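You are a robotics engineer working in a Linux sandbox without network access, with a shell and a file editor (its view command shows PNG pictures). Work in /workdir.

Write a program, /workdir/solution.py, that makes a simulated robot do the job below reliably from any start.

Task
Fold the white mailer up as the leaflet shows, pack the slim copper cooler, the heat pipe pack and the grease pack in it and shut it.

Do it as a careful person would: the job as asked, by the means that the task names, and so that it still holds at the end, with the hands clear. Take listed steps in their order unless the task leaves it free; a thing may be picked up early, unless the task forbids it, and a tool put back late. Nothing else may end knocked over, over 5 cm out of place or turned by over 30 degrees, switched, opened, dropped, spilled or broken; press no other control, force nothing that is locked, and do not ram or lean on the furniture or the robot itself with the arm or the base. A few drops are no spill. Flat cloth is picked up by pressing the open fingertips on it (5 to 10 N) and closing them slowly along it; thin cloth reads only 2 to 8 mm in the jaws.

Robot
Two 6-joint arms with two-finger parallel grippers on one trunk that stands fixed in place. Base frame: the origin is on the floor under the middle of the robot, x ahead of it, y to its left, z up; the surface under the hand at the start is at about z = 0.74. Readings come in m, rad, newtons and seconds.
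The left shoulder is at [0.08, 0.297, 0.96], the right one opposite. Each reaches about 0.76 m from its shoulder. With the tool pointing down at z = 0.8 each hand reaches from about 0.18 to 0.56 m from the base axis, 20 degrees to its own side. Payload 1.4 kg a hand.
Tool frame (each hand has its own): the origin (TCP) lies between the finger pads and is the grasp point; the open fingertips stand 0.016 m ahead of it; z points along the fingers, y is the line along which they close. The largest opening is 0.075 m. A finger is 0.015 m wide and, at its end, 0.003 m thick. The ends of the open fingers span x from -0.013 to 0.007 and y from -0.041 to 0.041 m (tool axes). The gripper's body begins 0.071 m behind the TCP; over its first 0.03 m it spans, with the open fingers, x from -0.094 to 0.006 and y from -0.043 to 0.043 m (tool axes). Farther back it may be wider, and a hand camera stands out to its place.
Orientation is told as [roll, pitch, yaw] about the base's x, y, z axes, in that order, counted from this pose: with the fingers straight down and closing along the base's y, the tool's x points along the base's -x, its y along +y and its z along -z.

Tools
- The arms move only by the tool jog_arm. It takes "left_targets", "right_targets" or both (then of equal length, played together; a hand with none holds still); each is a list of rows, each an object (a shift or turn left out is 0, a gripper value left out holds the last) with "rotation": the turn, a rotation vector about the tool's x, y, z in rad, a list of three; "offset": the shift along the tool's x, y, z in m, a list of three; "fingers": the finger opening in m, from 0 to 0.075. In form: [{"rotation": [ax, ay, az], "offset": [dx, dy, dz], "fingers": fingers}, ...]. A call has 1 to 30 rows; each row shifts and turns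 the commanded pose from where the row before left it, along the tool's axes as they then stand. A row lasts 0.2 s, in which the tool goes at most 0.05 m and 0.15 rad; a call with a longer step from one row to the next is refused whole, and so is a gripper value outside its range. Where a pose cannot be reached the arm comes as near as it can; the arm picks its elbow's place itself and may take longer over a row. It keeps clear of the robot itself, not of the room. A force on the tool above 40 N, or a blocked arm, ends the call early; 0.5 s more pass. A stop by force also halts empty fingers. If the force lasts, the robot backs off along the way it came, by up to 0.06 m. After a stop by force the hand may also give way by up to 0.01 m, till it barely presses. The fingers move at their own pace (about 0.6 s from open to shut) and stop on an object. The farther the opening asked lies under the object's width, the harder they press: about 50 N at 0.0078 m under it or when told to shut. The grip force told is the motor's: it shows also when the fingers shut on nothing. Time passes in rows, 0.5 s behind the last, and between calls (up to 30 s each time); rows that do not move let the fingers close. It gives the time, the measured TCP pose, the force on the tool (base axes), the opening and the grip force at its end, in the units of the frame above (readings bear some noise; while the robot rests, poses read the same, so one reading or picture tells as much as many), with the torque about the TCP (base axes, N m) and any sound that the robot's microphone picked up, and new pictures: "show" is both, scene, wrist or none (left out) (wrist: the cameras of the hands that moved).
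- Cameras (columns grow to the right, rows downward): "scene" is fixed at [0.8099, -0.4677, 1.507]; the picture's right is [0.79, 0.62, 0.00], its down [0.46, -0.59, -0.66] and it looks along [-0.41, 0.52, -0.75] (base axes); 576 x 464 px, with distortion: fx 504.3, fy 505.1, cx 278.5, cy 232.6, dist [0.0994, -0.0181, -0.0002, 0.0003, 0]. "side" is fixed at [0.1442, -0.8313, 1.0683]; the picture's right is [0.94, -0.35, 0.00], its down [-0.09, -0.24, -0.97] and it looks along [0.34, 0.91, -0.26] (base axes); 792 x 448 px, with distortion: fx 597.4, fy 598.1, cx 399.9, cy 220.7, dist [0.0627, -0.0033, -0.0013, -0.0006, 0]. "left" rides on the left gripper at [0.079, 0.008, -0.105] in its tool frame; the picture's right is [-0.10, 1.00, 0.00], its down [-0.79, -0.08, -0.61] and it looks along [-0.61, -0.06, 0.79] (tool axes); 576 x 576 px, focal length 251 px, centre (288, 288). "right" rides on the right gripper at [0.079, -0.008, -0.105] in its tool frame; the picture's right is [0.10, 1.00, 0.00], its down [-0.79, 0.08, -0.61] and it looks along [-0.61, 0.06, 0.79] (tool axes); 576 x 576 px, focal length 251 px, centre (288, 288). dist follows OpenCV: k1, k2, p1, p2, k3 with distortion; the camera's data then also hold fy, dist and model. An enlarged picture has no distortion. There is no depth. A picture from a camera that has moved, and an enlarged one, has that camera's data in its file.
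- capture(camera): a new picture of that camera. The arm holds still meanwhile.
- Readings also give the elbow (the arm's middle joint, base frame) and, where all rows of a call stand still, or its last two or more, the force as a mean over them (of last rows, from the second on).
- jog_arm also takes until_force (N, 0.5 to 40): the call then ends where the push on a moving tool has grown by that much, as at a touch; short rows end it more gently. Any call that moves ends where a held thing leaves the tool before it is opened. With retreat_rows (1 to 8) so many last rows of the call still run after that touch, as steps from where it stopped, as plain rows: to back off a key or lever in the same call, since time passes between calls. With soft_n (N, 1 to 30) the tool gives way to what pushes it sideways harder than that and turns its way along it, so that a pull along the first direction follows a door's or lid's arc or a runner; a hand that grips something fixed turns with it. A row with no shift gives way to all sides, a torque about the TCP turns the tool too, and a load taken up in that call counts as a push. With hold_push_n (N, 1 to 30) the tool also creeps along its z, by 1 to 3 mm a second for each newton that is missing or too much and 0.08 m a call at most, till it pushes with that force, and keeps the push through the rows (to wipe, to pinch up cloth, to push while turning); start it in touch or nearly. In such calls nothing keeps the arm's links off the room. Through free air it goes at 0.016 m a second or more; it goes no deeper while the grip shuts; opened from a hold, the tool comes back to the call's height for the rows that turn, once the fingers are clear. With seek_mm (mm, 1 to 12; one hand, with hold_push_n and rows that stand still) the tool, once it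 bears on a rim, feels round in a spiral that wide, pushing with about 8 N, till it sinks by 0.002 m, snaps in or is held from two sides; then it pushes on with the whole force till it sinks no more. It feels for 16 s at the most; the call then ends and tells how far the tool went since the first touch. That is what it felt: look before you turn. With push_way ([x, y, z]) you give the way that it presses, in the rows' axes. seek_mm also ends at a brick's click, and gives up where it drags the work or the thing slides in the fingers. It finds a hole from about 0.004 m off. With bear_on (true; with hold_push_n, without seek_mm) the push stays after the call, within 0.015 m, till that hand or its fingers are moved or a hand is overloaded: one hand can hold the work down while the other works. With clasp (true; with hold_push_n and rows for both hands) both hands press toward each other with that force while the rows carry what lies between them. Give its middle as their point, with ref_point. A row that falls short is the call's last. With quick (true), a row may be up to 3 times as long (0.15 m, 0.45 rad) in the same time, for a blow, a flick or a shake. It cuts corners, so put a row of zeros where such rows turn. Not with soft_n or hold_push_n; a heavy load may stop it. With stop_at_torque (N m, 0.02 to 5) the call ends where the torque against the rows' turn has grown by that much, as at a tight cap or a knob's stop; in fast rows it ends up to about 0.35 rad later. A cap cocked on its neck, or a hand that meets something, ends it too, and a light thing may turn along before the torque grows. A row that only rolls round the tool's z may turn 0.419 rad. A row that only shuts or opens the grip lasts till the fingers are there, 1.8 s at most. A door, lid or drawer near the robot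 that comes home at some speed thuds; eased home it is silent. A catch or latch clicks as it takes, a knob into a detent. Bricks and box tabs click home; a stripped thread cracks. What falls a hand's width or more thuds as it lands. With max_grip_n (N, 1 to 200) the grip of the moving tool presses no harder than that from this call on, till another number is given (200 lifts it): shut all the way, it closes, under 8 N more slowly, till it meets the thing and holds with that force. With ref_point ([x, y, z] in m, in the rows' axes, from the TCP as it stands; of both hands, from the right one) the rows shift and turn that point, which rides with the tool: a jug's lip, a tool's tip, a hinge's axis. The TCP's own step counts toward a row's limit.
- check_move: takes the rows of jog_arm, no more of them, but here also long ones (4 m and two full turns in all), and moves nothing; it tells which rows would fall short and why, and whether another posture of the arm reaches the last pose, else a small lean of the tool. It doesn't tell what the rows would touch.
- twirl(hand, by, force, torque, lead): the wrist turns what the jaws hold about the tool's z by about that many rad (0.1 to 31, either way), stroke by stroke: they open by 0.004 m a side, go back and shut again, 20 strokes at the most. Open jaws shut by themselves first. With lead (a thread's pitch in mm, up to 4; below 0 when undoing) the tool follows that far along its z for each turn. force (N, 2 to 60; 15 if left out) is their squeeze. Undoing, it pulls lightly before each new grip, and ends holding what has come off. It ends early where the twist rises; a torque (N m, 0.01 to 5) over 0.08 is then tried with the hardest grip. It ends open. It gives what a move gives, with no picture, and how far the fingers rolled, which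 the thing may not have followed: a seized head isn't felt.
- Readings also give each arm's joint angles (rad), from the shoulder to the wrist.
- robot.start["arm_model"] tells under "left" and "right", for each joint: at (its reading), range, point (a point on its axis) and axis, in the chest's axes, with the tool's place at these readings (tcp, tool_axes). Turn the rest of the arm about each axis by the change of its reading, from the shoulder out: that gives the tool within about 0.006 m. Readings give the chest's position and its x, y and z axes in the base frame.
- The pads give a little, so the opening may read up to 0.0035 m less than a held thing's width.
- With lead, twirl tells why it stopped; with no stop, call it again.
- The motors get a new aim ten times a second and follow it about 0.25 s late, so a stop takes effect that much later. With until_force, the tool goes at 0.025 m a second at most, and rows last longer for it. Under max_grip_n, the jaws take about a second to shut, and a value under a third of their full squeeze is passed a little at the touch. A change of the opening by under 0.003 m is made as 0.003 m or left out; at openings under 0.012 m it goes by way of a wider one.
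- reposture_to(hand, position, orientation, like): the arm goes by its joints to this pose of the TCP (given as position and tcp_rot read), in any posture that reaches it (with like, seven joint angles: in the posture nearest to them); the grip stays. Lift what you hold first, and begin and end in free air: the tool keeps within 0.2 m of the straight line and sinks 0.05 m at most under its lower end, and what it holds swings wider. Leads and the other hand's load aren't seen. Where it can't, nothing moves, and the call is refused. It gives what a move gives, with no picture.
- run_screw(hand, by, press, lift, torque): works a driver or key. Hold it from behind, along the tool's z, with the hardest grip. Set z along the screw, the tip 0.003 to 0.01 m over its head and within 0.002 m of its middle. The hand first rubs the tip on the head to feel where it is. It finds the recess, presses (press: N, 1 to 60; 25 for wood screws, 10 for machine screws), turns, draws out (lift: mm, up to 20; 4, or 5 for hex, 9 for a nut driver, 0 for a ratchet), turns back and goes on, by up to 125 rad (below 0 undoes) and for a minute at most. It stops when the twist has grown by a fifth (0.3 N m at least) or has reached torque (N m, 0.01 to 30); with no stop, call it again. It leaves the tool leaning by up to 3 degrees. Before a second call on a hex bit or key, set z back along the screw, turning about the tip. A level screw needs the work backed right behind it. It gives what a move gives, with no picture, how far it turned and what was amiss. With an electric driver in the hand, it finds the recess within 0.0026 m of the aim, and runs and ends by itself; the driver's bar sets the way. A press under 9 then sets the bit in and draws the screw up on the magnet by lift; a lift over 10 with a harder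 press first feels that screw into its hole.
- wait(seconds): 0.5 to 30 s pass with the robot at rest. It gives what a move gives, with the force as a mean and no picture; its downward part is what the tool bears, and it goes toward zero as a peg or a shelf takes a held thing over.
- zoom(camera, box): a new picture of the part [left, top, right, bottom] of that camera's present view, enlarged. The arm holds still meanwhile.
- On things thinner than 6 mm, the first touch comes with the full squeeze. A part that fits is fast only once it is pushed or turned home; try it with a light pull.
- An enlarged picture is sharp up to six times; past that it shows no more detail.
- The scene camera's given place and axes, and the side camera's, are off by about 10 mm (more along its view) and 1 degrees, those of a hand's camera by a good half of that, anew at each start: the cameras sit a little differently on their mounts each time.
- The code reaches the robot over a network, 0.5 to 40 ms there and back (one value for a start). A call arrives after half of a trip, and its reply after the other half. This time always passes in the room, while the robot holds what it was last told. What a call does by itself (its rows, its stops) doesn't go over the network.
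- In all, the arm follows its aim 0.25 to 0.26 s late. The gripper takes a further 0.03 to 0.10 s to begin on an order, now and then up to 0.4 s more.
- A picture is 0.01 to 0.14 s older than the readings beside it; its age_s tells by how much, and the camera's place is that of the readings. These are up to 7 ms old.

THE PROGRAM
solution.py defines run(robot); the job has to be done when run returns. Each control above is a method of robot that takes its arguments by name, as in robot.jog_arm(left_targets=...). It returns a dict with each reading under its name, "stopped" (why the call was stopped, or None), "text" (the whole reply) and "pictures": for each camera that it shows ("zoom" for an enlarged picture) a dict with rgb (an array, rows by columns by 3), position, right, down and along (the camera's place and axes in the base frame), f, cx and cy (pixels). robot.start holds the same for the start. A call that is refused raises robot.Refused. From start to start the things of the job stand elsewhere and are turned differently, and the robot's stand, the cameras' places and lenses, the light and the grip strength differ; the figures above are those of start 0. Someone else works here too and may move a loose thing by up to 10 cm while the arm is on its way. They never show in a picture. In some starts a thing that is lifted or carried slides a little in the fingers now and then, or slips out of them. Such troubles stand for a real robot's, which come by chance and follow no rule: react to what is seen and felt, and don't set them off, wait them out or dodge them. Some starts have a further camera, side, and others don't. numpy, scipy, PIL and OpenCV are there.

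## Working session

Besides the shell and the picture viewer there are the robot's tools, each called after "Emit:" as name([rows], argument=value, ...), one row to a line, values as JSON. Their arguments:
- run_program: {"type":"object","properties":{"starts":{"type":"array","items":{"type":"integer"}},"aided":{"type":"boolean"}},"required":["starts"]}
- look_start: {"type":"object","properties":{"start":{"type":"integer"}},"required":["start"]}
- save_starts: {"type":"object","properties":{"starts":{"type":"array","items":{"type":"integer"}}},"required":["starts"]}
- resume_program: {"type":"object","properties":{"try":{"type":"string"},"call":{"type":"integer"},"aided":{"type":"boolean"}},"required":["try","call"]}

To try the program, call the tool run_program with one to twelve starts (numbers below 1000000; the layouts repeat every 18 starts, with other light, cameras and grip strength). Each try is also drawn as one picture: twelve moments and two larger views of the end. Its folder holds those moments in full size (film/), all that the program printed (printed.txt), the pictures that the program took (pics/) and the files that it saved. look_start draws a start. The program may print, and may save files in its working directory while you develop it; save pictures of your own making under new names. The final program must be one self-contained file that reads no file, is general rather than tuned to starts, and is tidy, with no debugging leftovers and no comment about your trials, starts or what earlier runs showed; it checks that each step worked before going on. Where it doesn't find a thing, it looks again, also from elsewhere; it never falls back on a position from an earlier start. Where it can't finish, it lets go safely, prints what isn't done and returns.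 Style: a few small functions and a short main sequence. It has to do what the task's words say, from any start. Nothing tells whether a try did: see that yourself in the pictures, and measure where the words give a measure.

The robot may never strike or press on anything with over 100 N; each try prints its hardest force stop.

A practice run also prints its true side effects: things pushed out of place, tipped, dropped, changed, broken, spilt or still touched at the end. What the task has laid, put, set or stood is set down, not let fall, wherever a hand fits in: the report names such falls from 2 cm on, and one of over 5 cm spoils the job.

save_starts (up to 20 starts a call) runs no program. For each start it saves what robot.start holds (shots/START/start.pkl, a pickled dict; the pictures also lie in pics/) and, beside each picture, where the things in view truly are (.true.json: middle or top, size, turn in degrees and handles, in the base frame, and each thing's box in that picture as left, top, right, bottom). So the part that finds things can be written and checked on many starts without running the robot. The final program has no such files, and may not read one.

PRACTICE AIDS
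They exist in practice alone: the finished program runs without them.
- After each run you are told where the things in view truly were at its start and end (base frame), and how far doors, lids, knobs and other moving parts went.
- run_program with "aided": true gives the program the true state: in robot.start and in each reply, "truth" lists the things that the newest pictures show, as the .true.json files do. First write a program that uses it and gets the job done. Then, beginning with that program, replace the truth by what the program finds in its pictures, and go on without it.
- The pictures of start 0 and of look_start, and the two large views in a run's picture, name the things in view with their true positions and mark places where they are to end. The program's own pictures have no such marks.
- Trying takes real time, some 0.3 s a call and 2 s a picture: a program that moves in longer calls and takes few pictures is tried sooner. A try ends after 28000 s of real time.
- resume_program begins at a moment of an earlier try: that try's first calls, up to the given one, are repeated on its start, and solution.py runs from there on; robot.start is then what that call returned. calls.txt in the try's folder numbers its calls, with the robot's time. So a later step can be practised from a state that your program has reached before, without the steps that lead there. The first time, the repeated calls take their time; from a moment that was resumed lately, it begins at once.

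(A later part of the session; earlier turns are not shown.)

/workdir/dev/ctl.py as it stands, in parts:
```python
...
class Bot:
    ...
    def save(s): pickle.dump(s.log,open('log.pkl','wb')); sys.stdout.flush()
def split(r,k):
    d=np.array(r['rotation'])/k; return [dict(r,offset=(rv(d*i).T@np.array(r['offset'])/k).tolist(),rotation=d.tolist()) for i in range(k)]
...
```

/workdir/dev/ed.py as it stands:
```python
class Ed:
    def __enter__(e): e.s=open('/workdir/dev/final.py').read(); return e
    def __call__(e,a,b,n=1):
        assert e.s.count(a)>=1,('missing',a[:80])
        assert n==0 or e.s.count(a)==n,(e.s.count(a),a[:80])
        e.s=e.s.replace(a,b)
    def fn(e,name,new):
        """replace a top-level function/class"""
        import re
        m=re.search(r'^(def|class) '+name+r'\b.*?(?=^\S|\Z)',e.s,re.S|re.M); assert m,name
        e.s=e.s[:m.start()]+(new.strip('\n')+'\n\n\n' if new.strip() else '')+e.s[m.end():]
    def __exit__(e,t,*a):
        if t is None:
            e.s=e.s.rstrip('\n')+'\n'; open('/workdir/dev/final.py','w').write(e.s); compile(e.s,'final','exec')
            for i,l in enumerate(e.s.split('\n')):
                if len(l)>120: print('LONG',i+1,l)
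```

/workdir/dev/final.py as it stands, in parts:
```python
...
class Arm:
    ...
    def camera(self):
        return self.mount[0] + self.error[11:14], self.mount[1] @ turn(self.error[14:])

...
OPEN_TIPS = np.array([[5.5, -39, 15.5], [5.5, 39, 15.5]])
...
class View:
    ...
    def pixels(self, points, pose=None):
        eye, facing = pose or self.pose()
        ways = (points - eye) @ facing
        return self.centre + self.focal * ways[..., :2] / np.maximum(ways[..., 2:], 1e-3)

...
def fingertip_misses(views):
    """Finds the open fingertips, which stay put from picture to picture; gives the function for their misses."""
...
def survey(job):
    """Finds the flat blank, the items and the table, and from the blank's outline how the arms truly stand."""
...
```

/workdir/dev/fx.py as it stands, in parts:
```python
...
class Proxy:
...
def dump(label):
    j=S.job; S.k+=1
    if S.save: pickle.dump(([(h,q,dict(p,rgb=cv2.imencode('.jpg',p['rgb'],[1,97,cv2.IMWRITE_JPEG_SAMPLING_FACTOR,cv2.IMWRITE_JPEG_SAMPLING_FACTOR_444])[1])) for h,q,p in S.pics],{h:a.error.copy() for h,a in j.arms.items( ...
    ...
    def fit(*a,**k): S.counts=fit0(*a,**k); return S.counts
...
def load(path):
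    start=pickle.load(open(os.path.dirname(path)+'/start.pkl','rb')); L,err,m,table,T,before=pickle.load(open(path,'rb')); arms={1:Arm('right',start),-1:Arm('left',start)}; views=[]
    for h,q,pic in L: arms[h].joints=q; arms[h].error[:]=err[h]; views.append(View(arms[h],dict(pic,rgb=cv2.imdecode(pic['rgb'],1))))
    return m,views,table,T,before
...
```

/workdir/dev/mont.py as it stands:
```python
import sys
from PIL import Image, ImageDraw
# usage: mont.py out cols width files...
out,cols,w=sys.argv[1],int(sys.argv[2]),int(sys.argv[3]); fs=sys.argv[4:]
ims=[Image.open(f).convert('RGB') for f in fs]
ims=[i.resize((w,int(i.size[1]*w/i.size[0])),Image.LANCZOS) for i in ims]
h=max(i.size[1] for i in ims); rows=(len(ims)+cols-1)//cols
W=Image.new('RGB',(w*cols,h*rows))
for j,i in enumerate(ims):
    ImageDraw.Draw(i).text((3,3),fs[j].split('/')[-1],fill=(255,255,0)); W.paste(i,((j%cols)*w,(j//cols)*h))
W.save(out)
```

View /workdir/runs/115_start1011/film.png

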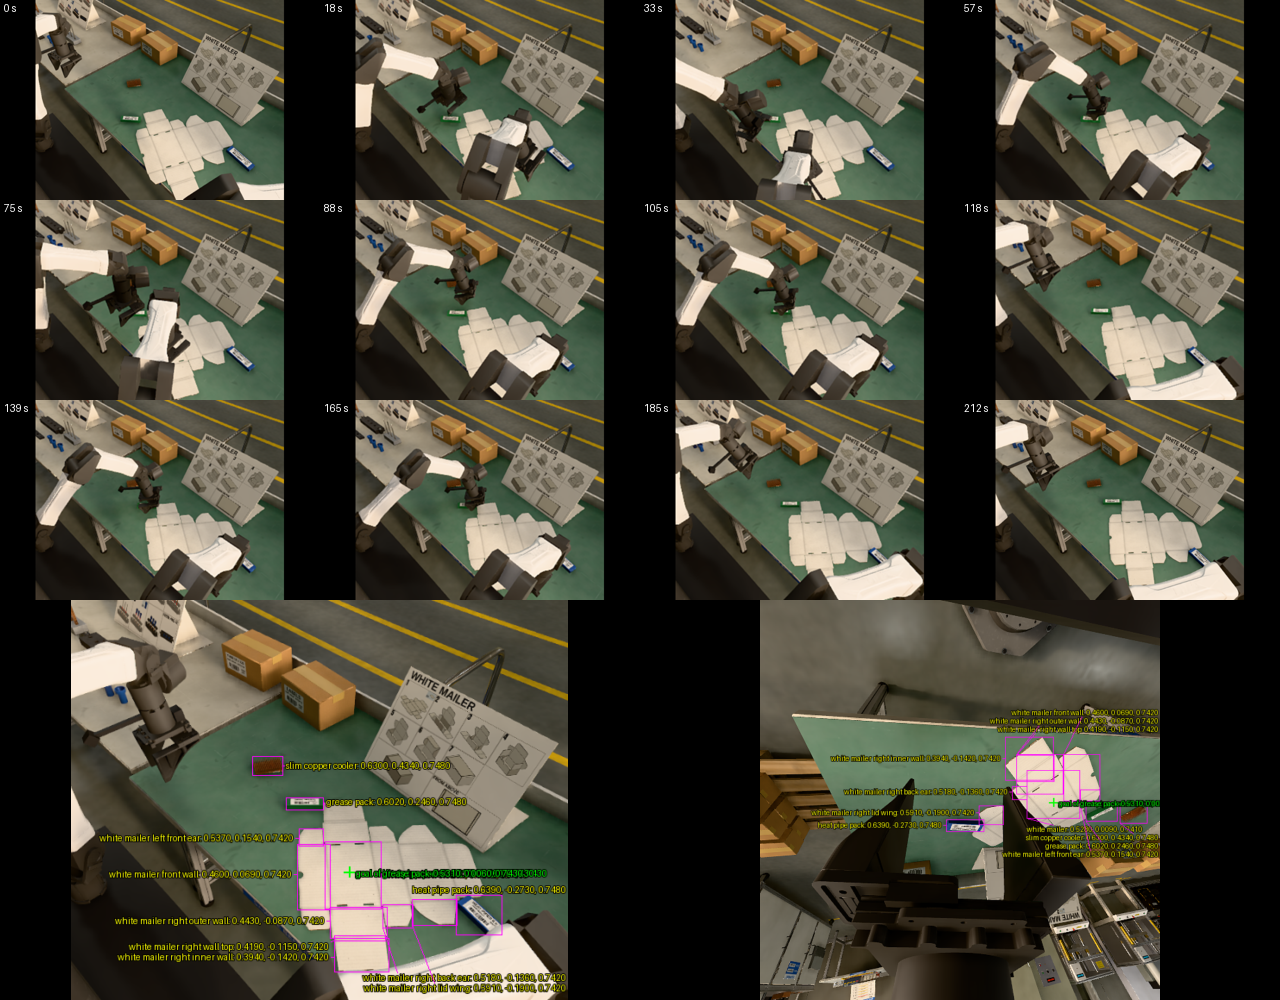

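Emit:
run_program(starts=[1009,1011,1016], aided=true)

```text
start 1009: the program ran to its end; ended at 1106 s after 1123 calls; force stops 0; side effects: none; picture: runs/116_start1009/film.png
truly, at the start (base frame, m): white mailer middle [0.445, 0.072, 0.741], turned -66.0 degrees; slim copper cooler middle [0.456, 0.494, 0.748], turned 56.0 degrees; white mailer inside top [0.449, 0.073, 0.743], turned -66.0 degrees; heat pipe pack middle [0.628, -0.268, 0.748], turned 1.0 degrees; grease pack middle [0.463, 0.38, 0.748], turned 34.0 degrees; white mailer left inner wall middle [0.363, 0.256, 0.741], turned to 0.0 degrees (shut 90.0, open 0.0); white mailer left wall top middle [0.378, 0.222, 0.741], turned to 0.0 degrees (shut 90.0, open 0.0); white mailer front wall middle [0.363, 0.035, 0.741], turned to 0.0 degrees (shut 90.0, open 0.0); white mailer left outer wall middle [0.393, 0.188, 0.741], turned to -0.0 degrees (shut 90.0, open 0.0); white mailer left front ear middle [0.317, 0.14, 0.741], turned to -0.0 degrees (shut 90.0, open 0.0); white mailer right front ear middle [0.411, -0.07, 0.741], turned to -0.0 degrees (shut 90.0, open 0.0); white mailer left back ear middle [0.48, 0.213, 0.741], turned to 0.0 degrees (shut 90.0, open 0.0); white mailer right outer wall middle [0.497, -0.045, 0.741], turned to -0.0 degrees (shut 90.0, open 0.0); white mailer right wall top middle [0.513, -0.079, 0.741], turned to 0.0 degrees (shut 90.0, open 0.0); white mailer left lid wing middle [0.565, 0.243, 0.741], turned to 0.0 degrees (shut 90.0, open 0.0); white mailer back wall middle [0.528, 0.109, 0.741], turned to -0.0 degrees (shut 90.0, open 0.0)
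truly, at the end (base frame, m): white mailer middle [0.36, -0.007, 0.741], turned -95.0 degrees; slim copper cooler middle [0.357, 0.0, 0.751], turned -96.0 degrees; white mailer inside top [0.364, -0.007, 0.743], turned -95.0 degrees; heat pipe pack middle [0.356, -0.009, 0.767], turned 85.0 degrees; grease pack middle [0.35, -0.002, 0.783], turned -96.0 degrees; white mailer right wall top middle [0.352, -0.097, 0.809], turned to 93.3 degrees (shut 90.0, open 0.0); white mailer left wall top middle [0.368, 0.083, 0.809], turned to 93.0 degrees (shut 90.0, open 0.0); white mailer right lid wing middle [0.355, -0.089, 0.782], turned to 90.9 degrees (shut 90.0, open 0.0); white mailer right front ear middle [0.321, -0.094, 0.774], turned to 89.5 degrees (shut 90.0, open 0.0); white mailer right outer wall middle [0.352, -0.1, 0.776], turned to 89.6 degrees (shut 90.0, open 0.0); white mailer right inner wall middle [0.353, -0.093, 0.776], turned to 86.1 degrees (shut 90.0, open 0.0); white mailer left front ear middle [0.336, 0.085, 0.774], turned to 89.5 degrees (shut 90.0, open 0.0); white mailer left lid wing middle [0.369, 0.074, 0.782], turned to 90.3 degrees (shut 90.0, open 0.0); white mailer left outer wall middle [0.368, 0.086, 0.776], turned to 89.6 degrees (shut 90.0, open 0.0); white mailer left inner wall middle [0.368, 0.079, 0.776], turned to 86.4 degrees (shut 90.0, open 0.0); white mailer right back ear middle [0.383, -0.1, 0.774], turned to 89.5 degrees (shut 90.0, open 0.0)
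truly, parts that move: white mailer left inner wall turns from 90 (shut) to 0 (open) degrees: 0 at the start, 0 to 111 on the way, 86.4 at the end; white mailer left wall top turns from 90 (shut) to 0 (open) degrees: 0 at the start, -0.1 to 97.8 on the way, 93 at the end; white mailer front wall turns from 90 (shut) to 0 (open) degrees: 0 at the start, 0 to 158.4 on the way, 89.4 at the end; white mailer left outer wall turns from 90 (shut) to 0 (open) degrees: -0 at the start, -0.1 to 90.4 on the way, 89.6 at the end; white mailer left front ear turns from 90 (shut) to 0 (open) degrees: -0 at the start, -69.2 to 148 on the way, 89.5 at the end; white mailer right front ear turns from 90 (shut) to 0 (open) degrees: -0 at the start, -69.2 to 151.1 on the way, 89.5 at the end; white mailer left back ear turns from 90 (shut) to 0 (open) degrees: 0 at the start, 0 to 159 on the way, 89.5 at the end; white mailer right outer wall turns from 90 (shut) to 0 (open) degrees: -0 at the start, -0.1 to 90.4 on the way, 89.6 at the end

start 1011: the program ran to its end; ended at 91 s after 122 calls; force stops 1, the hardest at 40 N; side effects: none; picture: runs/116_start1011/film.png
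truly, at the start (base frame, m): white mailer middle [0.456, -0.01, 0.741], turned -116.0 degrees; slim copper cooler middle [0.63, 0.434, 0.748], turned 148.0 degrees; white mailer inside top [0.46, -0.012, 0.743], turned -116.0 degrees; heat pipe pack middle [0.641, -0.262, 0.748], turned -97.0 degrees; grease pack middle [0.441, 0.235, 0.748], turned -49.0 degrees; white mailer right inner wall middle [0.368, -0.192, 0.741], turned to 0.0 degrees (shut 90.0, open 0.0); white mailer right wall top middle [0.384, -0.158, 0.741], turned to 0.0 degrees (shut 90.0, open 0.0); white mailer right back ear middle [0.486, -0.153, 0.741], turned to 0.0 degrees (shut 90.0, open 0.0); white mailer right outer wall middle [0.401, -0.125, 0.741], turned to -0.0 degrees (shut 90.0, open 0.0); white mailer right lid wing middle [0.571, -0.185, 0.741], turned to 0.0 degrees (shut 90.0, open 0.0)
truly, at the end (base frame, m): white mailer middle [0.456, -0.01, 0.741], turned -116.0 degrees; slim copper cooler middle [0.63, 0.434, 0.748], turned 148.0 degrees; white mailer inside top [0.46, -0.012, 0.743], turned -116.0 degrees; heat pipe pack middle [0.641, -0.262, 0.748], turned -97.0 degrees; grease pack middle [0.438, 0.233, 0.748], turned -51.0 degrees; white mailer left front ear middle [0.427, 0.132, 0.741], turned to -0.0 degrees (shut 90.0, open 0.0); white mailer left inner wall middle [0.545, 0.171, 0.741], turned to 0.0 degrees (shut 90.0, open 0.0); white mailer left wall top middle [0.528, 0.138, 0.741], turned to 0.0 degrees (shut 90.0, open 0.0); white mailer left outer wall middle [0.512, 0.104, 0.741], turned to -0.0 degrees (shut 90.0, open 0.0); white mailer right inner wall middle [0.368, -0.192, 0.741], turned to 0.0 degrees (shut 90.0, open 0.0); white mailer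 front wall middle [0.375, 0.029, 0.741], turned to 0.0 degrees (shut 90.0, open 0.0); white mailer right wall top middle [0.384, -0.158, 0.741], turned to 0.0 degrees (shut 90.0, open 0.0); white mailer left back ear middle [0.587, 0.054, 0.741], turned to 0.0 degrees (shut 90.0, open 0.0); white mailer right outer wall middle [0.401, -0.125, 0.741], turned to -0.0 degrees (shut 90.0, open 0.0); white mailer right front ear middle [0.326, -0.075, 0.741], turned to -0.0 degrees (shut 90.0, open 0.0); white mailer right back ear middle [0.486, -0.153, 0.741], turned to 0.0 degrees (shut 90.0, open 0.0)
truly, parts that move: white mailer right inner wall turns from 90 (shut) to 0 (open) degrees: 0 at the start, 0 to 0 on the way, 0 at the end; white mailer right wall top turns from 90 (shut) to 0 (open) degrees: 0 at the start, 0 to 0 on the way, 0 at the end; white mailer right back ear turns from 90 (shut) to 0 (open) degrees: 0 at the start, 0 to 0 on the way, 0 at the end; white mailer right outer wall turns from 90 (shut) to 0 (open) degrees: -0 at the start, -0 to -0 on the way, -0 at the end; white mailer right lid wing turns from 90 (shut) to 0 (open) degrees: 0 at the start, 0 to 0 on the way, 0 at the end; white mailer right front ear turns from 90 (shut) to 0 (open) degrees: -0 at the start, -0 to -0 on the way, -0 at the end; white mailer front wall turns from 90 (shut) to 0 (open) degrees: 0 at the start, 0 to 0 on the way, 0 at the end; white mailer left front ear turns from 90 (shut) to 0 (open) degrees: -0 at the start, -0 to -0 on the way, -0 at the end

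start 1016: the program ran to its end; ended at 1117 s after 1142 calls; force stops 0; side effects: none; picture: runs/116_start1016/film.png
truly, at the start (base frame, m): white mailer middle [0.442, -0.104, 0.741], turned -73.0 degrees; slim copper cooler middle [0.593, 0.163, 0.748], turned 162.0 degrees; white mailer inside top [0.446, -0.103, 0.743], turned -73.0 degrees; heat pipe pack middle [0.656, -0.367, 0.748], turned -22.0 degrees; grease pack middle [0.594, 0.268, 0.748], turned -129.0 degrees; white mailer front wall middle [0.356, -0.131, 0.741], turned to 0.0 degrees (shut 90.0, open 0.0); white mailer left front ear middle [0.322, -0.021, 0.741], turned to -0.0 degrees (shut 90.0, open 0.0); white mailer right front ear middle [0.391, -0.24, 0.741], turned to -0.0 degrees (shut 90.0, open 0.0); white mailer left outer wall middle [0.404, 0.018, 0.741], turned to -0.0 degrees (shut 90.0, open 0.0); white mailer right outer wall middle [0.48, -0.225, 0.741], turned to -0.0 degrees (shut 90.0, open 0.0); white mailer left wall top middle [0.392, 0.054, 0.741], turned to 0.0 degrees (shut 90.0, open 0.0); white mailer right wall top middle [0.491, -0.261, 0.741], turned to 0.0 degrees (shut 90.0, open 0.0); white mailer back wall middle [0.528, -0.077, 0.741], turned to -0.0 degrees (shut 90.0, open 0.0); white mailer left inner wall middle [0.381, 0.089, 0.741], turned to 0.0 degrees (shut 90.0, open 0.0); white mailer left back ear middle [0.492, 0.033, 0.741], turned to 0.0 degrees (shut 90.0, open 0.0); white mailer right inner wall middle [0.502, -0.296, 0.741], turned to 0.0 degrees (shut 90.0, open 0.0)
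truly, at the end (base frame, m): white mailer middle [0.363, -0.003, 0.741], turned -96.0 degrees; slim copper cooler middle [0.359, 0.003, 0.751], turned 84.0 degrees; white mailer inside top [0.367, -0.004, 0.743], turned -96.0 degrees; heat pipe pack middle [0.353, -0.006, 0.767], turned 86.0 degrees; grease pack middle [0.353, -0.001, 0.783], turned 85.0 degrees; white mailer left wall top middle [0.372, 0.087, 0.809], turned to 93.3 degrees (shut 90.0, open 0.0); white mailer right wall top middle [0.354, -0.093, 0.809], turned to 93.1 degrees (shut 90.0, open 0.0); white mailer left lid wing middle [0.372, 0.077, 0.782], turned to 91.7 degrees (shut 90.0, open 0.0); white mailer left front ear middle [0.34, 0.09, 0.774], turned to 89.5 degrees (shut 90.0, open 0.0); white mailer right lid wing middle [0.356, -0.085, 0.782], turned to 89.1 degrees (shut 90.0, open 0.0); white mailer left outer wall middle [0.372, 0.09, 0.776], turned to 89.6 degrees (shut 90.0, open 0.0); white mailer left inner wall middle [0.371, 0.083, 0.776], turned to 86.1 degrees (shut 90.0, open 0.0); white mailer right outer wall middle [0.353, -0.096, 0.776], turned to 89.6 degrees (shut 90.0, open 0.0); white mailer right front ear middle [0.322, -0.09, 0.774], turned to 89.5 degrees (shut 90.0, open 0.0); white mailer right inner wall middle [0.354, -0.089, 0.776], turned to 86.3 degrees (shut 90.0, open 0.0); white mailer lid middle [0.363, -0.003, 0.807], turned to 91.5 degrees (shut 90.0, open 0.0)
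truly, parts that move: white mailer front wall turns from 90 (shut) to 0 (open) degrees: 0 at the start, 0 to 157.9 on the way, 89.4 at the end; white mailer left front ear turns from 90 (shut) to 0 (open) degrees: -0 at the start, -67.6 to 150.1 on the way, 89.5 at the end; white mailer right front ear turns from 90 (shut) to 0 (open) degrees: -0 at the start, -67.6 to 150.1 on the way, 89.5 at the end; white mailer left outer wall turns from 90 (shut) to 0 (open) degrees: -0 at the start, -0.3 to 90.4 on the way, 89.6 at the end; white mailer right outer wall turns from 90 (shut) to 0 (open) degrees: -0 at the start, -0.1 to 90.4 on the way, 89.6 at the end; white mailer left wall top turns from 90 (shut) to 0 (open) degrees: 0 at the start, -0.2 to 99.4 on the way, 93.3 at the end; white mailer right wall top turns from 90 (shut) to 0 (open) degrees: 0 at the start, -0.1 to 98.2 on the way, 93.1 at the end; white mailer back wall turns from 90 (shut) to 0 (open) degrees: -0 at the start, -0 to 90.9 on the way, 90.9 at the end
```

```bash
cd /workdir/dev; cut -c1-170 ../runs/116_start1011/out.txt | head -40; ls ../runs/116_start1011; python su.py 116_start1009 116_start1016
```

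```text
   find slim c v8 s=0.78 [-429.5  649.5   57. ] err [ 4.5 19.5 -1. ]
   find heat p v8 s=0.68 [267.  652.5 173. ] err [ 5.  11.5  0. ]
   find grease v8 s=0.61 [-230.  458.   40.] err [ 5. 17. -1.]
 n01 t=42 survey at [ 15.4 471.4 -26.2] err [ 5.4 15.4 -0.2]  c=128 edge 336.0
     L [-230.  458.   30.] e [ 0.6 -1.3 -1. ] F [-0. -2. -2.] w 52.0 M [-100.  140.   40.] rot [-0.2 -0.1 -0.1] lies_still:1043>
   find grease v1 s=0.56 [-220.  448.   40.] err [15.  7. -1.]
     L [-220.  448.   30.] e [-1.   0.4  0.7] F [ 2.  8. -3.] w 52.0 M [-160.  -60.   70.] rot [ 0.  -0.1  0.2] lies_still:1043>
   find grease v1 s=0.61 [-220.5  447.5   41.5] err [14.5  6.5  0.5]
     L [-220.  448.    5.] e [-1.5 -1.9  7.8] F [ 0. -7. 16.] w 51.7 M [100. 170.  30.] rot [-0.4  0.1  0.1] lift:1054>
     L [-220.  448.    5.] e [-0.2 -1.3  8.3] F [-1. -3. 12.] w 41.0 M [-150.  -20.  -90.] rot [-0.3  0.1  0.3] lift:1055>
     L [-220.  448.   80.] e [-7.2 -1.5 -5.8] F [ 0. -2. -5.] w 74.8 M [120.  70. 120.] rot [-0.2  1.7  0.7] lift:1060>
     L [-228.  446.  105.] e [-2.   0.3 -1.7] F [ 1. -2. -5.] w 74.8 M [ 100. -150.   30.] rot [0.1 0.3 0.1] rise:815>
   find grease v8 s=0.51 [-229.  459.   37.] err [ 4. 20. -3.]
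     L [-229.  459.   30.] e [-0.8 -2.6 -2.1] F [-1. -0. -4.] w 51.9 M [160. -70. -80.] rot [-0.3  0.1 -0.1] lies_still:1043>
   find grease v1 s=0.50 [-217.   444.5   38.5] err [16.   5.5 -1.5]
     L [-217.  444.   30.] e [-0.5  1.7  0.5] F [-2.  3. -3.] w 51.9 M [-110.  -40. -100.] rot [ 0.4 -0.   0.3] lies_still:1043>
   find grease v1 s=0.58 [-215.5  445.    38.5] err [17.5  7.  -0.5]
   STOP stopped in row 4 (left hand): the force on the tool passed its limit at 40 N (the readings are from after the stop); the commanded pose is now the mea <arrange:99
   TROUBLE ('stopped in row 4 (left hand): the force on the tool passed its limit at 40 N (the readings are from after the stop); the commanded pose is now the measured o
FAILED bring the blank within reach Trouble('stopped in row 4 (left hand): the force on the tool passed its limit at 40 N (the readings are from after the stop); the comm
calls.txt
film
film.png
n01_survey.pkl
n02_find.pkl
n03_find.pkl
n04_find.pkl
n05_find.pkl
out.txt
pics
printed.txt
solution.py
start.pkl
116_start1009 t 1106 cmin 83 tint 4921 1852 957 {'Fl': '57', 'w+': '91', 'w-': '90', 'L': '-40'}
  strokes 4 finds 6 t 167 at [ -1.6 368.4 0.8] err [-2.6 -2.6 -0.2] c=118 edge 268.0
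  STOP stopped in row 5 (right hand): the held thing left the tool <fold_side:1465 work_at:1159 action:1458 roll:1438> [-1.3, -0.3, 1.5] [-0.5, -0.3, 0.8]
  n16  off [('o+', '90', '77')]
  DONE
  last n27 t=1106 inspect at [4.6 357.5 -4.7] err [-2.4 -2.5 0.3] L=92/85 c=168
116_start1016 t 1116 cmin 71 tint 5711 1737 1074 {'Fl': '56', 'w+': '89', 'w-': '92', 'L': '-39'}
  strokes 3 finds 7 t 169 at [ 1. 365.3 0.1] err [-1. -8.7 0.1] c=119 edge 264.0
  STOP stopped in row 5 (right hand): the held thing left the tool <fold_side:1465 work_at:1159 action:1458 roll:1438> [-0.5, 1.2, 3.4] [-0.3, -1.3, 2.0]
  STOP stopped in row 2 (right hand): the held thing left the tool <fold_side:1465 work_at:1159 action:1458 roll:1438> [-1.7, 1.2, 3.2] [-0.9, -0.2, 2.2]
    find heat p v1 s=0.50 [370. 665.5 68.5] err [3. 9.5 0.5]
    find heat p v8 s=0.64 [366. 599. 134.5] err [-3. -9. -0.5]
    find heat p v1 s=0.68 [365.5 605. 134.5] err [-3.5 -2. 0.5]
    n26 t=1005 inspect at [-0.8 360.8 -1.8] err [-0.8 -9.2 0.2] c=112
  DONE
  last n29 t=1116 inspect at [3.1 353.8 -5.3] err [0.1 -9.2 0.7] L=92/86 c=160
```

```bash
cd /workdir/dev; cat > /tmp/a.py <<'E'
from fx import *
import glob
def tipsof(views):
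    out=[]
    for name in('right','left'):
        V=[v for v in views if v.arm.name==name]; a=V[0].arm
        f=fingertip_misses(V); found=V[0].pixels(OPEN_TIPS,a.camera())-f().reshape(2,2)
        out.append((V,found))
        print(name,'found-nominal',(found-V[0].pixels(OPEN_TIPS,a.mount)).ravel(),'miss',f(),'\n   err',np.degrees(a.error[:6]),a.error[6:9],np.degrees(a.error[9:11]),a.error[11:14],np.degrees(a.error[14:]))
    return out
m,views,table,T,b=load('/workdir/runs/116_start1011/n01_survey.pkl')
o=tipsof(views); ims=[]
for V,found in o:
    still=np.percentile([each.rgb.mean(2) for each in V],90,axis=0)
    for (l,t),p in zip(V[0].pixels(OPEN_TIPS,V[0].arm.mount).astype(int)-40,found):
        im=cv2.cvtColor(cv2.resize(still[t:t+90,l:l+80].astype('u1'),None,fx=3,fy=3),cv2.COLOR_GRAY2RGB); cv2.circle(im,tuple(((p-[l,t]+.5)*3).astype(int).tolist()),3,(255,0,0),-1); ims.append(im)
Image.fromarray(np.hstack(ims)).save('/workdir/pics/t.png')
print(fit(m,views,(3,)))
for r in ['113_start21']:
    m,views,table,T,b=load(glob.glob(f'/workdir/runs/{r}/n01*')[0]); tipsof(views); print(fit(m,views,(3,)))
E
python - < /tmp/a.py
```

```text
right found-nominal [-0.8  2.1 -1.1  2.5] miss [ 0.1  0.  -0.1 -0.1] 
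   err [-0.5  0.2  0.5 -1.6 -0.5  0.5] [ 4.1  9.5 -1.4] [ 1. -0.] [ 1.2 -1.4  0.5] [-0.   0.7 -0.1]
left found-nominal [-4.8 11.2 19.4 10.5] miss [ 0.1 -0.2 -0.4  0.2] 
   err [ 0.   2.6 -3.6  1.5  0.3  0.8] [ -4.  -10.5  13.8] [0.4 0.2] [-6.7 -4.1 19.9] [ 0.3  0.1 -0.5]
[180 136 153 134 129  94 167  99 115   4 106  66 128  10 158  34 129  21 145  32 150  31 171 130]
right found-nominal [16.   5.2  4.7  4.1] miss [ 0.2  0.  -0.1 -0.1] 
   err [-0.1  0.1  0.6 -1.6 -0.5  0.7] [-0.4 -1.8 -1.6] [ 0.9 -0.2] [ 7.5 -5.3 -9.5] [ 0.4 -0.6 -0. ]
left found-nominal [ 2.  -1.3 -1.8 -1.3] miss [ 0.1 -0.  -0.1  0. ] 
   err [-0.2  0.3  0.2 -0.2  0.3  1.2] [0.4 1.6 0.8] [0.7 0.2] [ 1.4  0.3 -4.1] [ 0.1 -0.1  0.1]
[153 153 165 152 124 109 155 125  96  80 103  71 125 125 148  99 121  48 141 122 156 119 165 157]
```

View /workdir/pics/t.png

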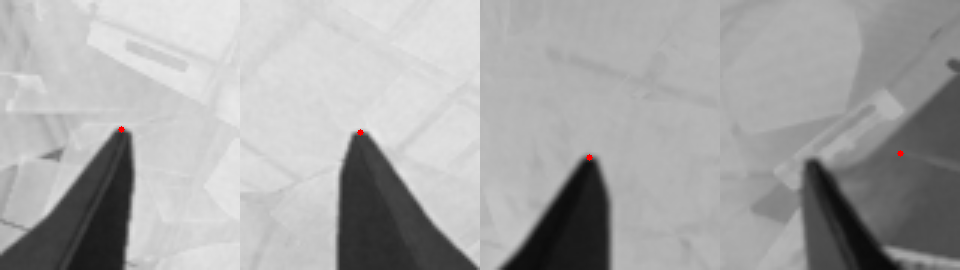

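```bash
cd /workdir/dev; cat > /tmp/b.py <<'E'
from fx import *
import glob
D=[]
for d in sorted(glob.glob('/workdir/runs/11[0136]_*')+glob.glob('/workdir/runs/10[5-9]_*')):
    fs=sorted(glob.glob(d+'/n*survey.pkl'))
    S_=[]
    for f in fs:
        try: m,views,*_=load(f)
        except Exception as e: print('skip',f,e); continue
        for name in('right','left'):
            V=[v for v in views if v.arm.name==name][:12]
            for i,(l,t) in enumerate(V[0].pixels(OPEN_TIPS,V[0].arm.mount).astype(int)-40):
                D.append((d.split('/')[-1],name,i,fs.index(f),np.array([v.rgb[t:t+90,l:l+80] for v in V]).astype('f2')))
pickle.dump(D,open('/tmp/tips.pkl','wb')); print(len(D))
E
python - < /tmp/b.py; cat > /tmp/c.py <<'E'
import numpy as np,cv2,pickle
np.set_printoptions(precision=2,suppress=True,linewidth=200)
D=pickle.load(open('/tmp/tips.pkl','rb'))
def top(dark):
    _, blobs, stats, _ = cv2.connectedComponentsWithStats(dark.astype('u1'))
    rows, columns = np.nonzero(blobs == 1 + stats[1:, cv2.CC_STAT_AREA].argmax())
    return np.array([(columns[rows < rows.min() + 12].mean() + .5) / 8, rows.min() / 8])
up=lambda a:cv2.resize(a.astype('f4'),None,fx=8,fy=8,interpolation=cv2.INTER_CUBIC)
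def old(P,q):
    patch=up(np.percentile(P.mean(3),q,axis=0)); return top(patch < (np.median(patch[:320]) + np.percentile(patch, 2)) / 2)
def hat(P,q,w=41,ch='max'):
    patch=up(np.percentile(P.max(3) if ch=='max' else P.mean(3),q,axis=0)); behind=cv2.morphologyEx(patch,cv2.MORPH_CLOSE,np.ones((1,w*8+1)))
    return top(patch < (behind + np.percentile(patch, 2)) / 2)
def hat2(P,q,w=41):
    patch=up(np.percentile(P.max(3),q,axis=0)); behind=cv2.morphologyEx(patch,cv2.MORPH_CLOSE,np.ones((1,w*8+1)))
    return top(patch < .55*behind)
ref={k[:3]:old(k[4].astype('f4'),90) for k in D if k[3]==1}
ref.update({k[:3]:hat(k[4].astype('f4'),90) for k in D if k[:3] not in ref})
for name,f in(('old',old),('hat41',hat),('hat25',lambda P,q:hat(P,q,25)),('hat2_41',hat2),('hat2_25',lambda P,q:hat2(P,q,25))):
  for q in(90,50,30):
    E=np.array([f(k[4].astype('f4'),q)-ref[k[:3]] for k in D]); r=np.linalg.norm(E,axis=1)
    print(name,q,'med',np.median(E,0),'p90 %.2f max %.1f'%(np.percentile(r,90),r.max()),'n>1.5',(r>1.5).sum(),'n>4',(r>4).sum(),'of',len(r))
E
python - < /tmp/c.py
```

```text
148
old 90 med [0. 0.] p90 0.41 max 29.0 n>1.5 2 n>4 1 of 148
old 50 med [0.02 0.  ] p90 0.67 max 1.6 n>1.5 2 n>4 0 of 148
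old 30 med [0.02 0.  ] p90 0.64 max 1.6 n>1.5 2 n>4 0 of 148
hat41 90 med [-0.  0.] p90 0.41 max 1.7 n>1.5 1 n>4 0 of 148
hat41 50 med [0.02 0.  ] p90 0.65 max 1.5 n>1.5 2 n>4 0 of 148
hat41 30 med [0.02 0.  ] p90 0.63 max 1.6 n>1.5 2 n>4 0 of 148
hat25 90 med [-0.  0.] p90 0.50 max 1.7 n>1.5 1 n>4 0 of 148
hat25 50 med [0.02 0.  ] p90 0.65 max 1.6 n>1.5 2 n>4 0 of 148
hat25 30 med [0.02 0.  ] p90 0.74 max 1.6 n>1.5 2 n>4 0 of 148
hat2_41 90 med [-0.    0.12] p90 0.55 max 1.7 n>1.5 1 n>4 0 of 148
hat2_41 50 med [0.02 0.  ] p90 0.67 max 1.6 n>1.5 2 n>4 0 of 148
hat2_41 30 med [0.03 0.  ] p90 0.64 max 1.5 n>1.5 2 n>4 0 of 148
hat2_25 90 med [-0.    0.12] p90 0.57 max 1.7 n>1.5 2 n>4 0 of 148
hat2_25 50 med [0.02 0.  ] p90 0.65 max 1.6 n>1.5 2 n>4 0 of 148
hat2_25 30 med [0.03 0.  ] p90 0.68 max 1.5 n>1.5 2 n>4 0 of 148
```

```bash
cd /workdir/dev; python - <<'E'
from ed import Ed
with Ed() as e:
    e("""    still = np.percentile([each.rgb.mean(2) for each in views], 90, axis=0).astype('f4')""",
      """    still = np.percentile([each.rgb.max(2) for each in views], 90, axis=0).astype('f4')""")
    e("""        dark = patch < (np.median(patch[:320]) + np.percentile(patch, 2)) / 2
""","""        background = cv2.morphologyEx(patch, cv2.MORPH_CLOSE, np.ones((1, 329)))
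        dark = patch < (background + np.percentile(patch, 2)) / 2
""")
E
sed -n '/MARK 13/,/MARK 14/p' ../runs/116_start1009/out.txt | cut -c1-140; for r in ../runs/11[136]_*; do echo -n "${r#*/runs/} "; sed -n '/MARK 13/,/MARK 14/p' $r/out.txt | grep set_down | sed -n 4p | cut -c1-110; done | grep ' e '; python mont.py /workdir/pics/m.png 2 560 ../runs/115_start1009/film/10_822s.png ../runs/115_start1009/film/11_948s.png
```

```text
--- MARK 13 call 902 t 902 F 19 cpu 82 (fold the flap)
     L [-495.  454.   30.] e [ 0.7 -1.5 -4.7] F [-2.  5. -0.] w 75.0 M [-140.   60.  -50.] rot [-0.9 -0.  -0.2] lies_still:1043>
   find slim c v1 s=0.85 [-500.   455.5  145.5] err [-6.  -0.5 -0.5]
     L [-500.  456.    5.] e [-1.9  2.3  0.8] F [ 2. -3.  3.] w 75.0 M [-160.  -20. -110.] rot [ 0.2  0.7 -0.3] lift:1054>
     L [-500.  456.    5.] e [-2.7  2.6 -1.1] F [ 4. -6.  3.] w 49.9 M [70. 60. 70.] rot [ 0.3  0.7 -0.4] lift:1055>
     L [-500.  456.   80.] e [  1.6  -3.9 -10.9] F [ 0.  0. -5.] w 49.9 M [80. 40. 60.] rot [-2.3 -0.4 -0.6] lift:1057>
     L [  0 -18 110] e [-4.7 -7.8 -5.6] F [-7. -8. -2.] w 49.9 M [  50. -120. -120.] rot [-1.3  1.  -0.3] <pack:1137>
     L [  0.  -3. 100.] e [-5.6 -7.9 -5.5] F [-5. -8. -2.] w 49.9 M [-60. 120. 140.] rot [-1.4  1.3 -0.6] set_down:1083>
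     L [ 0. -3. 33.] e [0.9 0.9 1.2] F [ 2. -0.  2.] w 49.9 M [-60.  70.  30.] rot [ 0.3 -0.1 -0.7] set_down:1083>
     L [ 0. -3. 16.] e [-0.1  0.3 -0.9] F [1. 1. 2.] w 49.9 M [-100.  120.   50.] rot [ 0.1  0.1 -0.7] set_down:1083>
     L [ 0. -3.  4.] e [-1.1 -2.   0.9] F [-1. -0.  6.] w 49.9 M [-140.  130. -120.] rot [-0.4  0.5 -0.6] set_down:1086>
     L [  0.  -3. 110.] e [-2.1 -0.  -4. ] F [ 1. -1. -4.] w 60.0 M [150.  50. 120.] rot [-0.9  0.4 -0.6] set_down:1087>
     L [-220  -22  125] e [ 0.8 -0.2  0.4] F [ 3.  7. -0.] w 0.0 M [100.  90.  80.] rot [-1.   0.4 -0.1] <pack:1139>
 n22 t=950 inspect at [  0.5 367.1   0.3] err [-2.5 -2.9  0.3]  c=104
   tint area 4921
--- MARK 14 call 949 t 950 F 11 cpu 85 (pack the slim copper cooler)
111_start19      L [ 0. -3.  4.] e [-2.1 -1.8  3. ] F [-0. -1.  5.] w 50.0 M [-70.  90. -30.] rot [-0.3 -0.  -0.4] set_dow
111_start20      L [ 0. -3.  3.] e [-0.5 -0.8  0.4] F [ 1. -1.  5.] w 50.0 M [-90.  70. -50.] rot [-0.4  0.2  0. ] set_dow
111_start24      L [ 0. -3.  4.] e [ 1.3 -2.3  2.2] F [1. 2. 7.] w 49.9 M [-130.  170.  -80.] rot [ 0.   0.4 -0.4] set_dow
111_start26      L [ 0. -3.  4.] e [-1.2 -0.9  4.6] F [-2. -2.  7.] w 49.9 M [-190.  120.  -40.] rot [-0.1  0.1 -0.3] set_
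111_start28      L [ 0. -3.  4.] e [-1.7 -3.1  1.4] F [0. 2. 5.] w 50.2 M [ 10.  50. -80.] rot [-0.6  0.2 -0.7] set_down:1
111_start30      L [ 0. -3.  4.] e [-1.2 -0.2  5.8] F [0. 0. 9.] w 50.0 M [-70. 100. -20.] rot [ 0.3 -0.1  0. ] set_down:1
111_start33 111_start34      L [ 0. -3.  4.] e [-0.6  1.2  6.9] F [-0.  0. 11.] w 49.8 M [-220.  140. -130.] rot [-0.3  0.5  0.3] set_
113_start21      L [ 0. -3.  4.] e [ 0.7 -1.9  1.6] F [ 0. -1.  6.] w 49.9 M [-170.  240.  -40.] rot [ 0.3  0.2 -0.5] set_
113_start23      L [ 0. -3.  4.] e [-2.3 -1.8 -0.3] F [1. 1. 8.] w 49.8 M [-290.  300.    0.] rot [ 0.1  0.1 -0.2] set_dow
113_start25      L [ 0. -3.  4.] e [-3.4 -3.6  0.8] F [2. 1. 5.] w 49.9 M [-170.  220.  -40.] rot [ 0.1  0.6 -0.2] set_dow
113_start27      L [ 0. -3.  4.] e [-0.3 -2.8  1.7] F [-0.  1.  6.] w 50.0 M [-240.  180.  -30.] rot [-0.2  0.4 -0.5] set_
113_start29      L [ 0. -3.  4.] e [ 0.3 -3.1  1.8] F [-1. -0.  5.] w 49.9 M [-290.  290.  -30.] rot [0.2 0.4 0.1] set_dow
113_start32      L [ 0. -3.  4.] e [ 0.  -1.1  1.4] F [-1. -2.  4.] w 50.0 M [ 10. 150. -30.] rot [-0.6  0.6 -0.3] set_dow
113_start33      L [ 0. -3.  4.] e [-0.2 -0.8  2. ] F [1. 2. 7.] w 50.0 M [-240.  110.  -60.] rot [-0.1  0.2 -0.3] set_dow
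113_start35      L [ 0. -3.  4.] e [-3.4  2.1  0.8] F [-0. -0.  7.] w 50.0 M [-20. 160.   0.] rot [-0.5 -0.1  0.1] set_dow
116_start1009      L [ 0. -3.  4.] e [-1.1 -2.   0.9] F [-1. -0.  6.] w 49.9 M [-140.  130. -120.] rot [-0.4  0.5 -0.6] set_
116_start1011 116_start1016      L [ 0. -3.  4.] e [-1.1 -3.4  0.5] F [0. 1. 6.] w 49.9 M [ -0. 100. -40.] rot [-0.8  0.2 -0.4] set_down:1
```

```bash
cd /workdir/dev; sed -n '903,935p' ../runs/116_start1009/calls.txt | grep -v check | tr '\n' ';'; echo; sed -n '890,937p' ../runs/115_start1009/calls.txt | grep -v check | tr '\n' ';'; cat > ../solution.py <<'E'
import numpy as np
from PIL import Image
def run(robot):
    s=robot.start
    print({k:np.round(s[k],3).tolist() for k in('left_position','left_tcp_rot','left_ft_force','left_moment','left_grip_width','right_position')},s.get('stopped'))
    for cam in ('scene','side','left'):
        try: r=robot.capture(camera=cam)
        except Exception as e: continue
        Image.fromarray(r['pictures'][cam]['rgb']).save(f'x_{cam}.png')
        if cam=='scene': print([(t['name'],t['centre'],t.get('yaw'),t.get('now')) for t in r.get('truth',[]) if 'mailer ' not in t['name'] or 'lid' in t['name']])
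E
```

```text
904 911.0 s jog_arm;906 912.6 s jog_arm;908 913.3 s jog_arm;909 914.3 s wait;910 914.3 s capture;912 915.8 s jog_arm;914 916.5 s jog_arm;916 918.4 s jog_arm;918 919.9 s jog_arm;920 925.1 s jog_arm;922 927.4 s jog_arm;924 928.5 s jog_arm;926 930.5 s jog_arm;928 931.6 s jog_arm;930 932.5 s jog_arm;932 934.9 s jog_arm;934 937.6 s jog_arm;
890 902.8 s wait;891 902.8 s capture;892 902.8 s capture;894 906.8 s jog_arm;895 907.8 s wait;896 907.9 s capture;897 907.9 s capture;899 915.7 s jog_arm;901 917.2 s jog_arm;903 918.0 s jog_arm;904 919.0 s wait;905 919.0 s capture;907 920.4 s jog_arm;909 921.1 s jog_arm;911 923.1 s jog_arm;913 924.6 s jog_arm;915 929.7 s jog_arm;917 932.1 s jog_arm;919 933.2 s jog_arm;921 935.1 s jog_arm;923 936.3 s jog_arm;925 937.3 s jog_arm;927 938.0 s jog_arm;929 939.4 s jog_arm;931 941.3 s jog_arm;933 942.6 s jog_arm;935 944.6 s jog_arm;937 948.1 s jog_arm;
```

Emit:
resume_program(try="115_start1009", call=925, aided=true)

```text
start 1009: the program ran to its end; ended at 938 s after 3 calls; force stops 1, the hardest at 40 N; side effects: parcel is still touched; parcel sink is still touched; picture: runs/117_start1009/film.png
truly, at the start (base frame, m): white mailer middle [0.445, 0.072, 0.741], turned -66.0 degrees; slim copper cooler middle [0.456, 0.494, 0.748], turned 56.0 degrees; white mailer inside top [0.449, 0.073, 0.743], turned -66.0 degrees; heat pipe pack middle [0.628, -0.268, 0.748], turned 1.0 degrees; grease pack middle [0.463, 0.38, 0.748], turned 34.0 degrees; white mailer left inner wall middle [0.363, 0.256, 0.741], turned to 0.0 degrees (shut 90.0, open 0.0); white mailer left wall top middle [0.378, 0.222, 0.741], turned to 0.0 degrees (shut 90.0, open 0.0); white mailer front wall middle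 [0.363, 0.035, 0.741], turned to 0.0 degrees (shut 90.0, open 0.0); white mailer left outer wall middle [0.393, 0.188, 0.741], turned to -0.0 degrees (shut 90.0, open 0.0); white mailer left front ear middle [0.317, 0.14, 0.741], turned to -0.0 degrees (shut 90.0, open 0.0); white mailer right front ear middle [0.411, -0.07, 0.741], turned to -0.0 degrees (shut 90.0, open 0.0); white mailer left back ear middle [0.48, 0.213, 0.741], turned to 0.0 degrees (shut 90.0, open 0.0); white mailer right outer wall middle [0.497, -0.045, 0.741], turned to -0.0 degrees (shut 90.0, open 0.0); white mailer right wall top middle [0.513, -0.079, 0.741], turned to 0.0 degrees (shut 90.0, open 0.0); white mailer left lid wing middle [0.565, 0.243, 0.741], turned to 0.0 degrees (shut 90.0, open 0.0); white mailer back wall middle [0.528, 0.109, 0.741], turned to -0.0 degrees (shut 90.0, open 0.0)
truly, at the end (base frame, m): white mailer middle [0.376, 0.0, 0.741], turned -90.0 degrees; slim copper cooler middle [0.372, 0.012, 0.751], turned -90.0 degrees; white mailer inside top [0.38, 0.0, 0.743], turned -90.0 degrees; heat pipe pack middle [0.628, -0.268, 0.748], turned 1.0 degrees; grease pack middle [0.463, 0.38, 0.748], turned 34.0 degrees; white mailer front wall middle [0.32, 0.0, 0.775], turned to 90.4 degrees (shut 90.0, open 0.0); white mailer back wall middle [0.433, 0.0, 0.776], turned to 89.2 degrees (shut 90.0, open 0.0); white mailer left inner wall middle [0.376, 0.086, 0.776], turned to 86.0 degrees (shut 90.0, open 0.0); white mailer left outer wall middle [0.376, 0.093, 0.776], turned to 89.6 degrees (shut 90.0, open 0.0); white mailer right inner wall middle [0.377, -0.087, 0.776], turned to 86.3 degrees (shut 90.0, open 0.0); white mailer left wall top middle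 [0.376, 0.09, 0.809], turned to 93.4 degrees (shut 90.0, open 0.0); white mailer right outer wall middle [0.377, -0.094, 0.776], turned to 89.6 degrees (shut 90.0, open 0.0); white mailer right wall top middle [0.377, -0.09, 0.809], turned to 93.1 degrees (shut 90.0, open 0.0); white mailer lid middle [0.47, 0.0, 0.851], turned to -40.7 degrees (shut 90.0, open 0.0); white mailer left lid wing middle [0.451, 0.082, 0.867], turned to 90.5 degrees (shut 90.0, open 0.0); white mailer right lid wing middle [0.451, -0.081, 0.867], turned to 91.1 degrees (shut 90.0, open 0.0)
truly, parts that move: white mailer left inner wall turns from 90 (shut) to 0 (open) degrees: 0 at the start, 0 to 110.7 on the way, 86 at the end; white mailer left wall top turns from 90 (shut) to 0 (open) degrees: 0 at the start, -0.1 to 99.3 on the way, 93.4 at the end; white mailer front wall turns from 90 (shut) to 0 (open) degrees: 0 at the start, 0 to 158.1 on the way, 90.4 at the end; white mailer left outer wall turns from 90 (shut) to 0 (open) degrees: -0 at the start, -0.1 to 90.4 on the way, 89.6 at the end; white mailer left front ear turns from 90 (shut) to 0 (open) degrees: -0 at the start, -68.3 to 147.2 on the way, 89.5 at the end; white mailer right front ear turns from 90 (shut) to 0 (open) degrees: -0 at the start, -68.3 to 149.1 on the way, 89.5 at the end; white mailer left back ear turns from 90 (shut) to 0 (open) degrees: 0 at the start, 0 to 159.1 on the way, 89.5 at the end; white mailer right outer wall turns from 90 (shut) to 0 (open) degrees: -0 at the start, -0.1 to 90.4 on the way, 89.6 at the end
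{'left_position': [0.369, 0.002, 0.762], 'left_tcp_rot': [-0.025, -0.351, -1.533], 'left_ft_force': [-0.2, 0.9, 0.8], 'left_moment': [0.03, -0.06, -0.05], 'left_grip_width': 0.05, 'right_position': [0.342, -0.279, 0.898]} stopped in row 2 (left hand): the force on the tool passed its limit at 40 N (the readings are from after the stop); the commanded pose is now the measured one
[('white mailer', [0.376, 0.0, 0.741], -90.0, None), ('slim copper cooler', [0.372, 0.012, 0.751], -90.0, None), ('heat pipe pack', [0.628, -0.268, 0.748], 1.0, None), ('grease pack', [0.463, 0.38, 0.748], 34.0, None)]
```

```bash
cd /workdir/dev; ls ../runs/117_start1009; python mont.py /workdir/pics/m.png 3 440 ../runs/117_start1009/x_*.png
```

```text
calls.txt
film
film.png
pics
printed.txt
solution.py
x_left.png
x_scene.png
x_side.png
```

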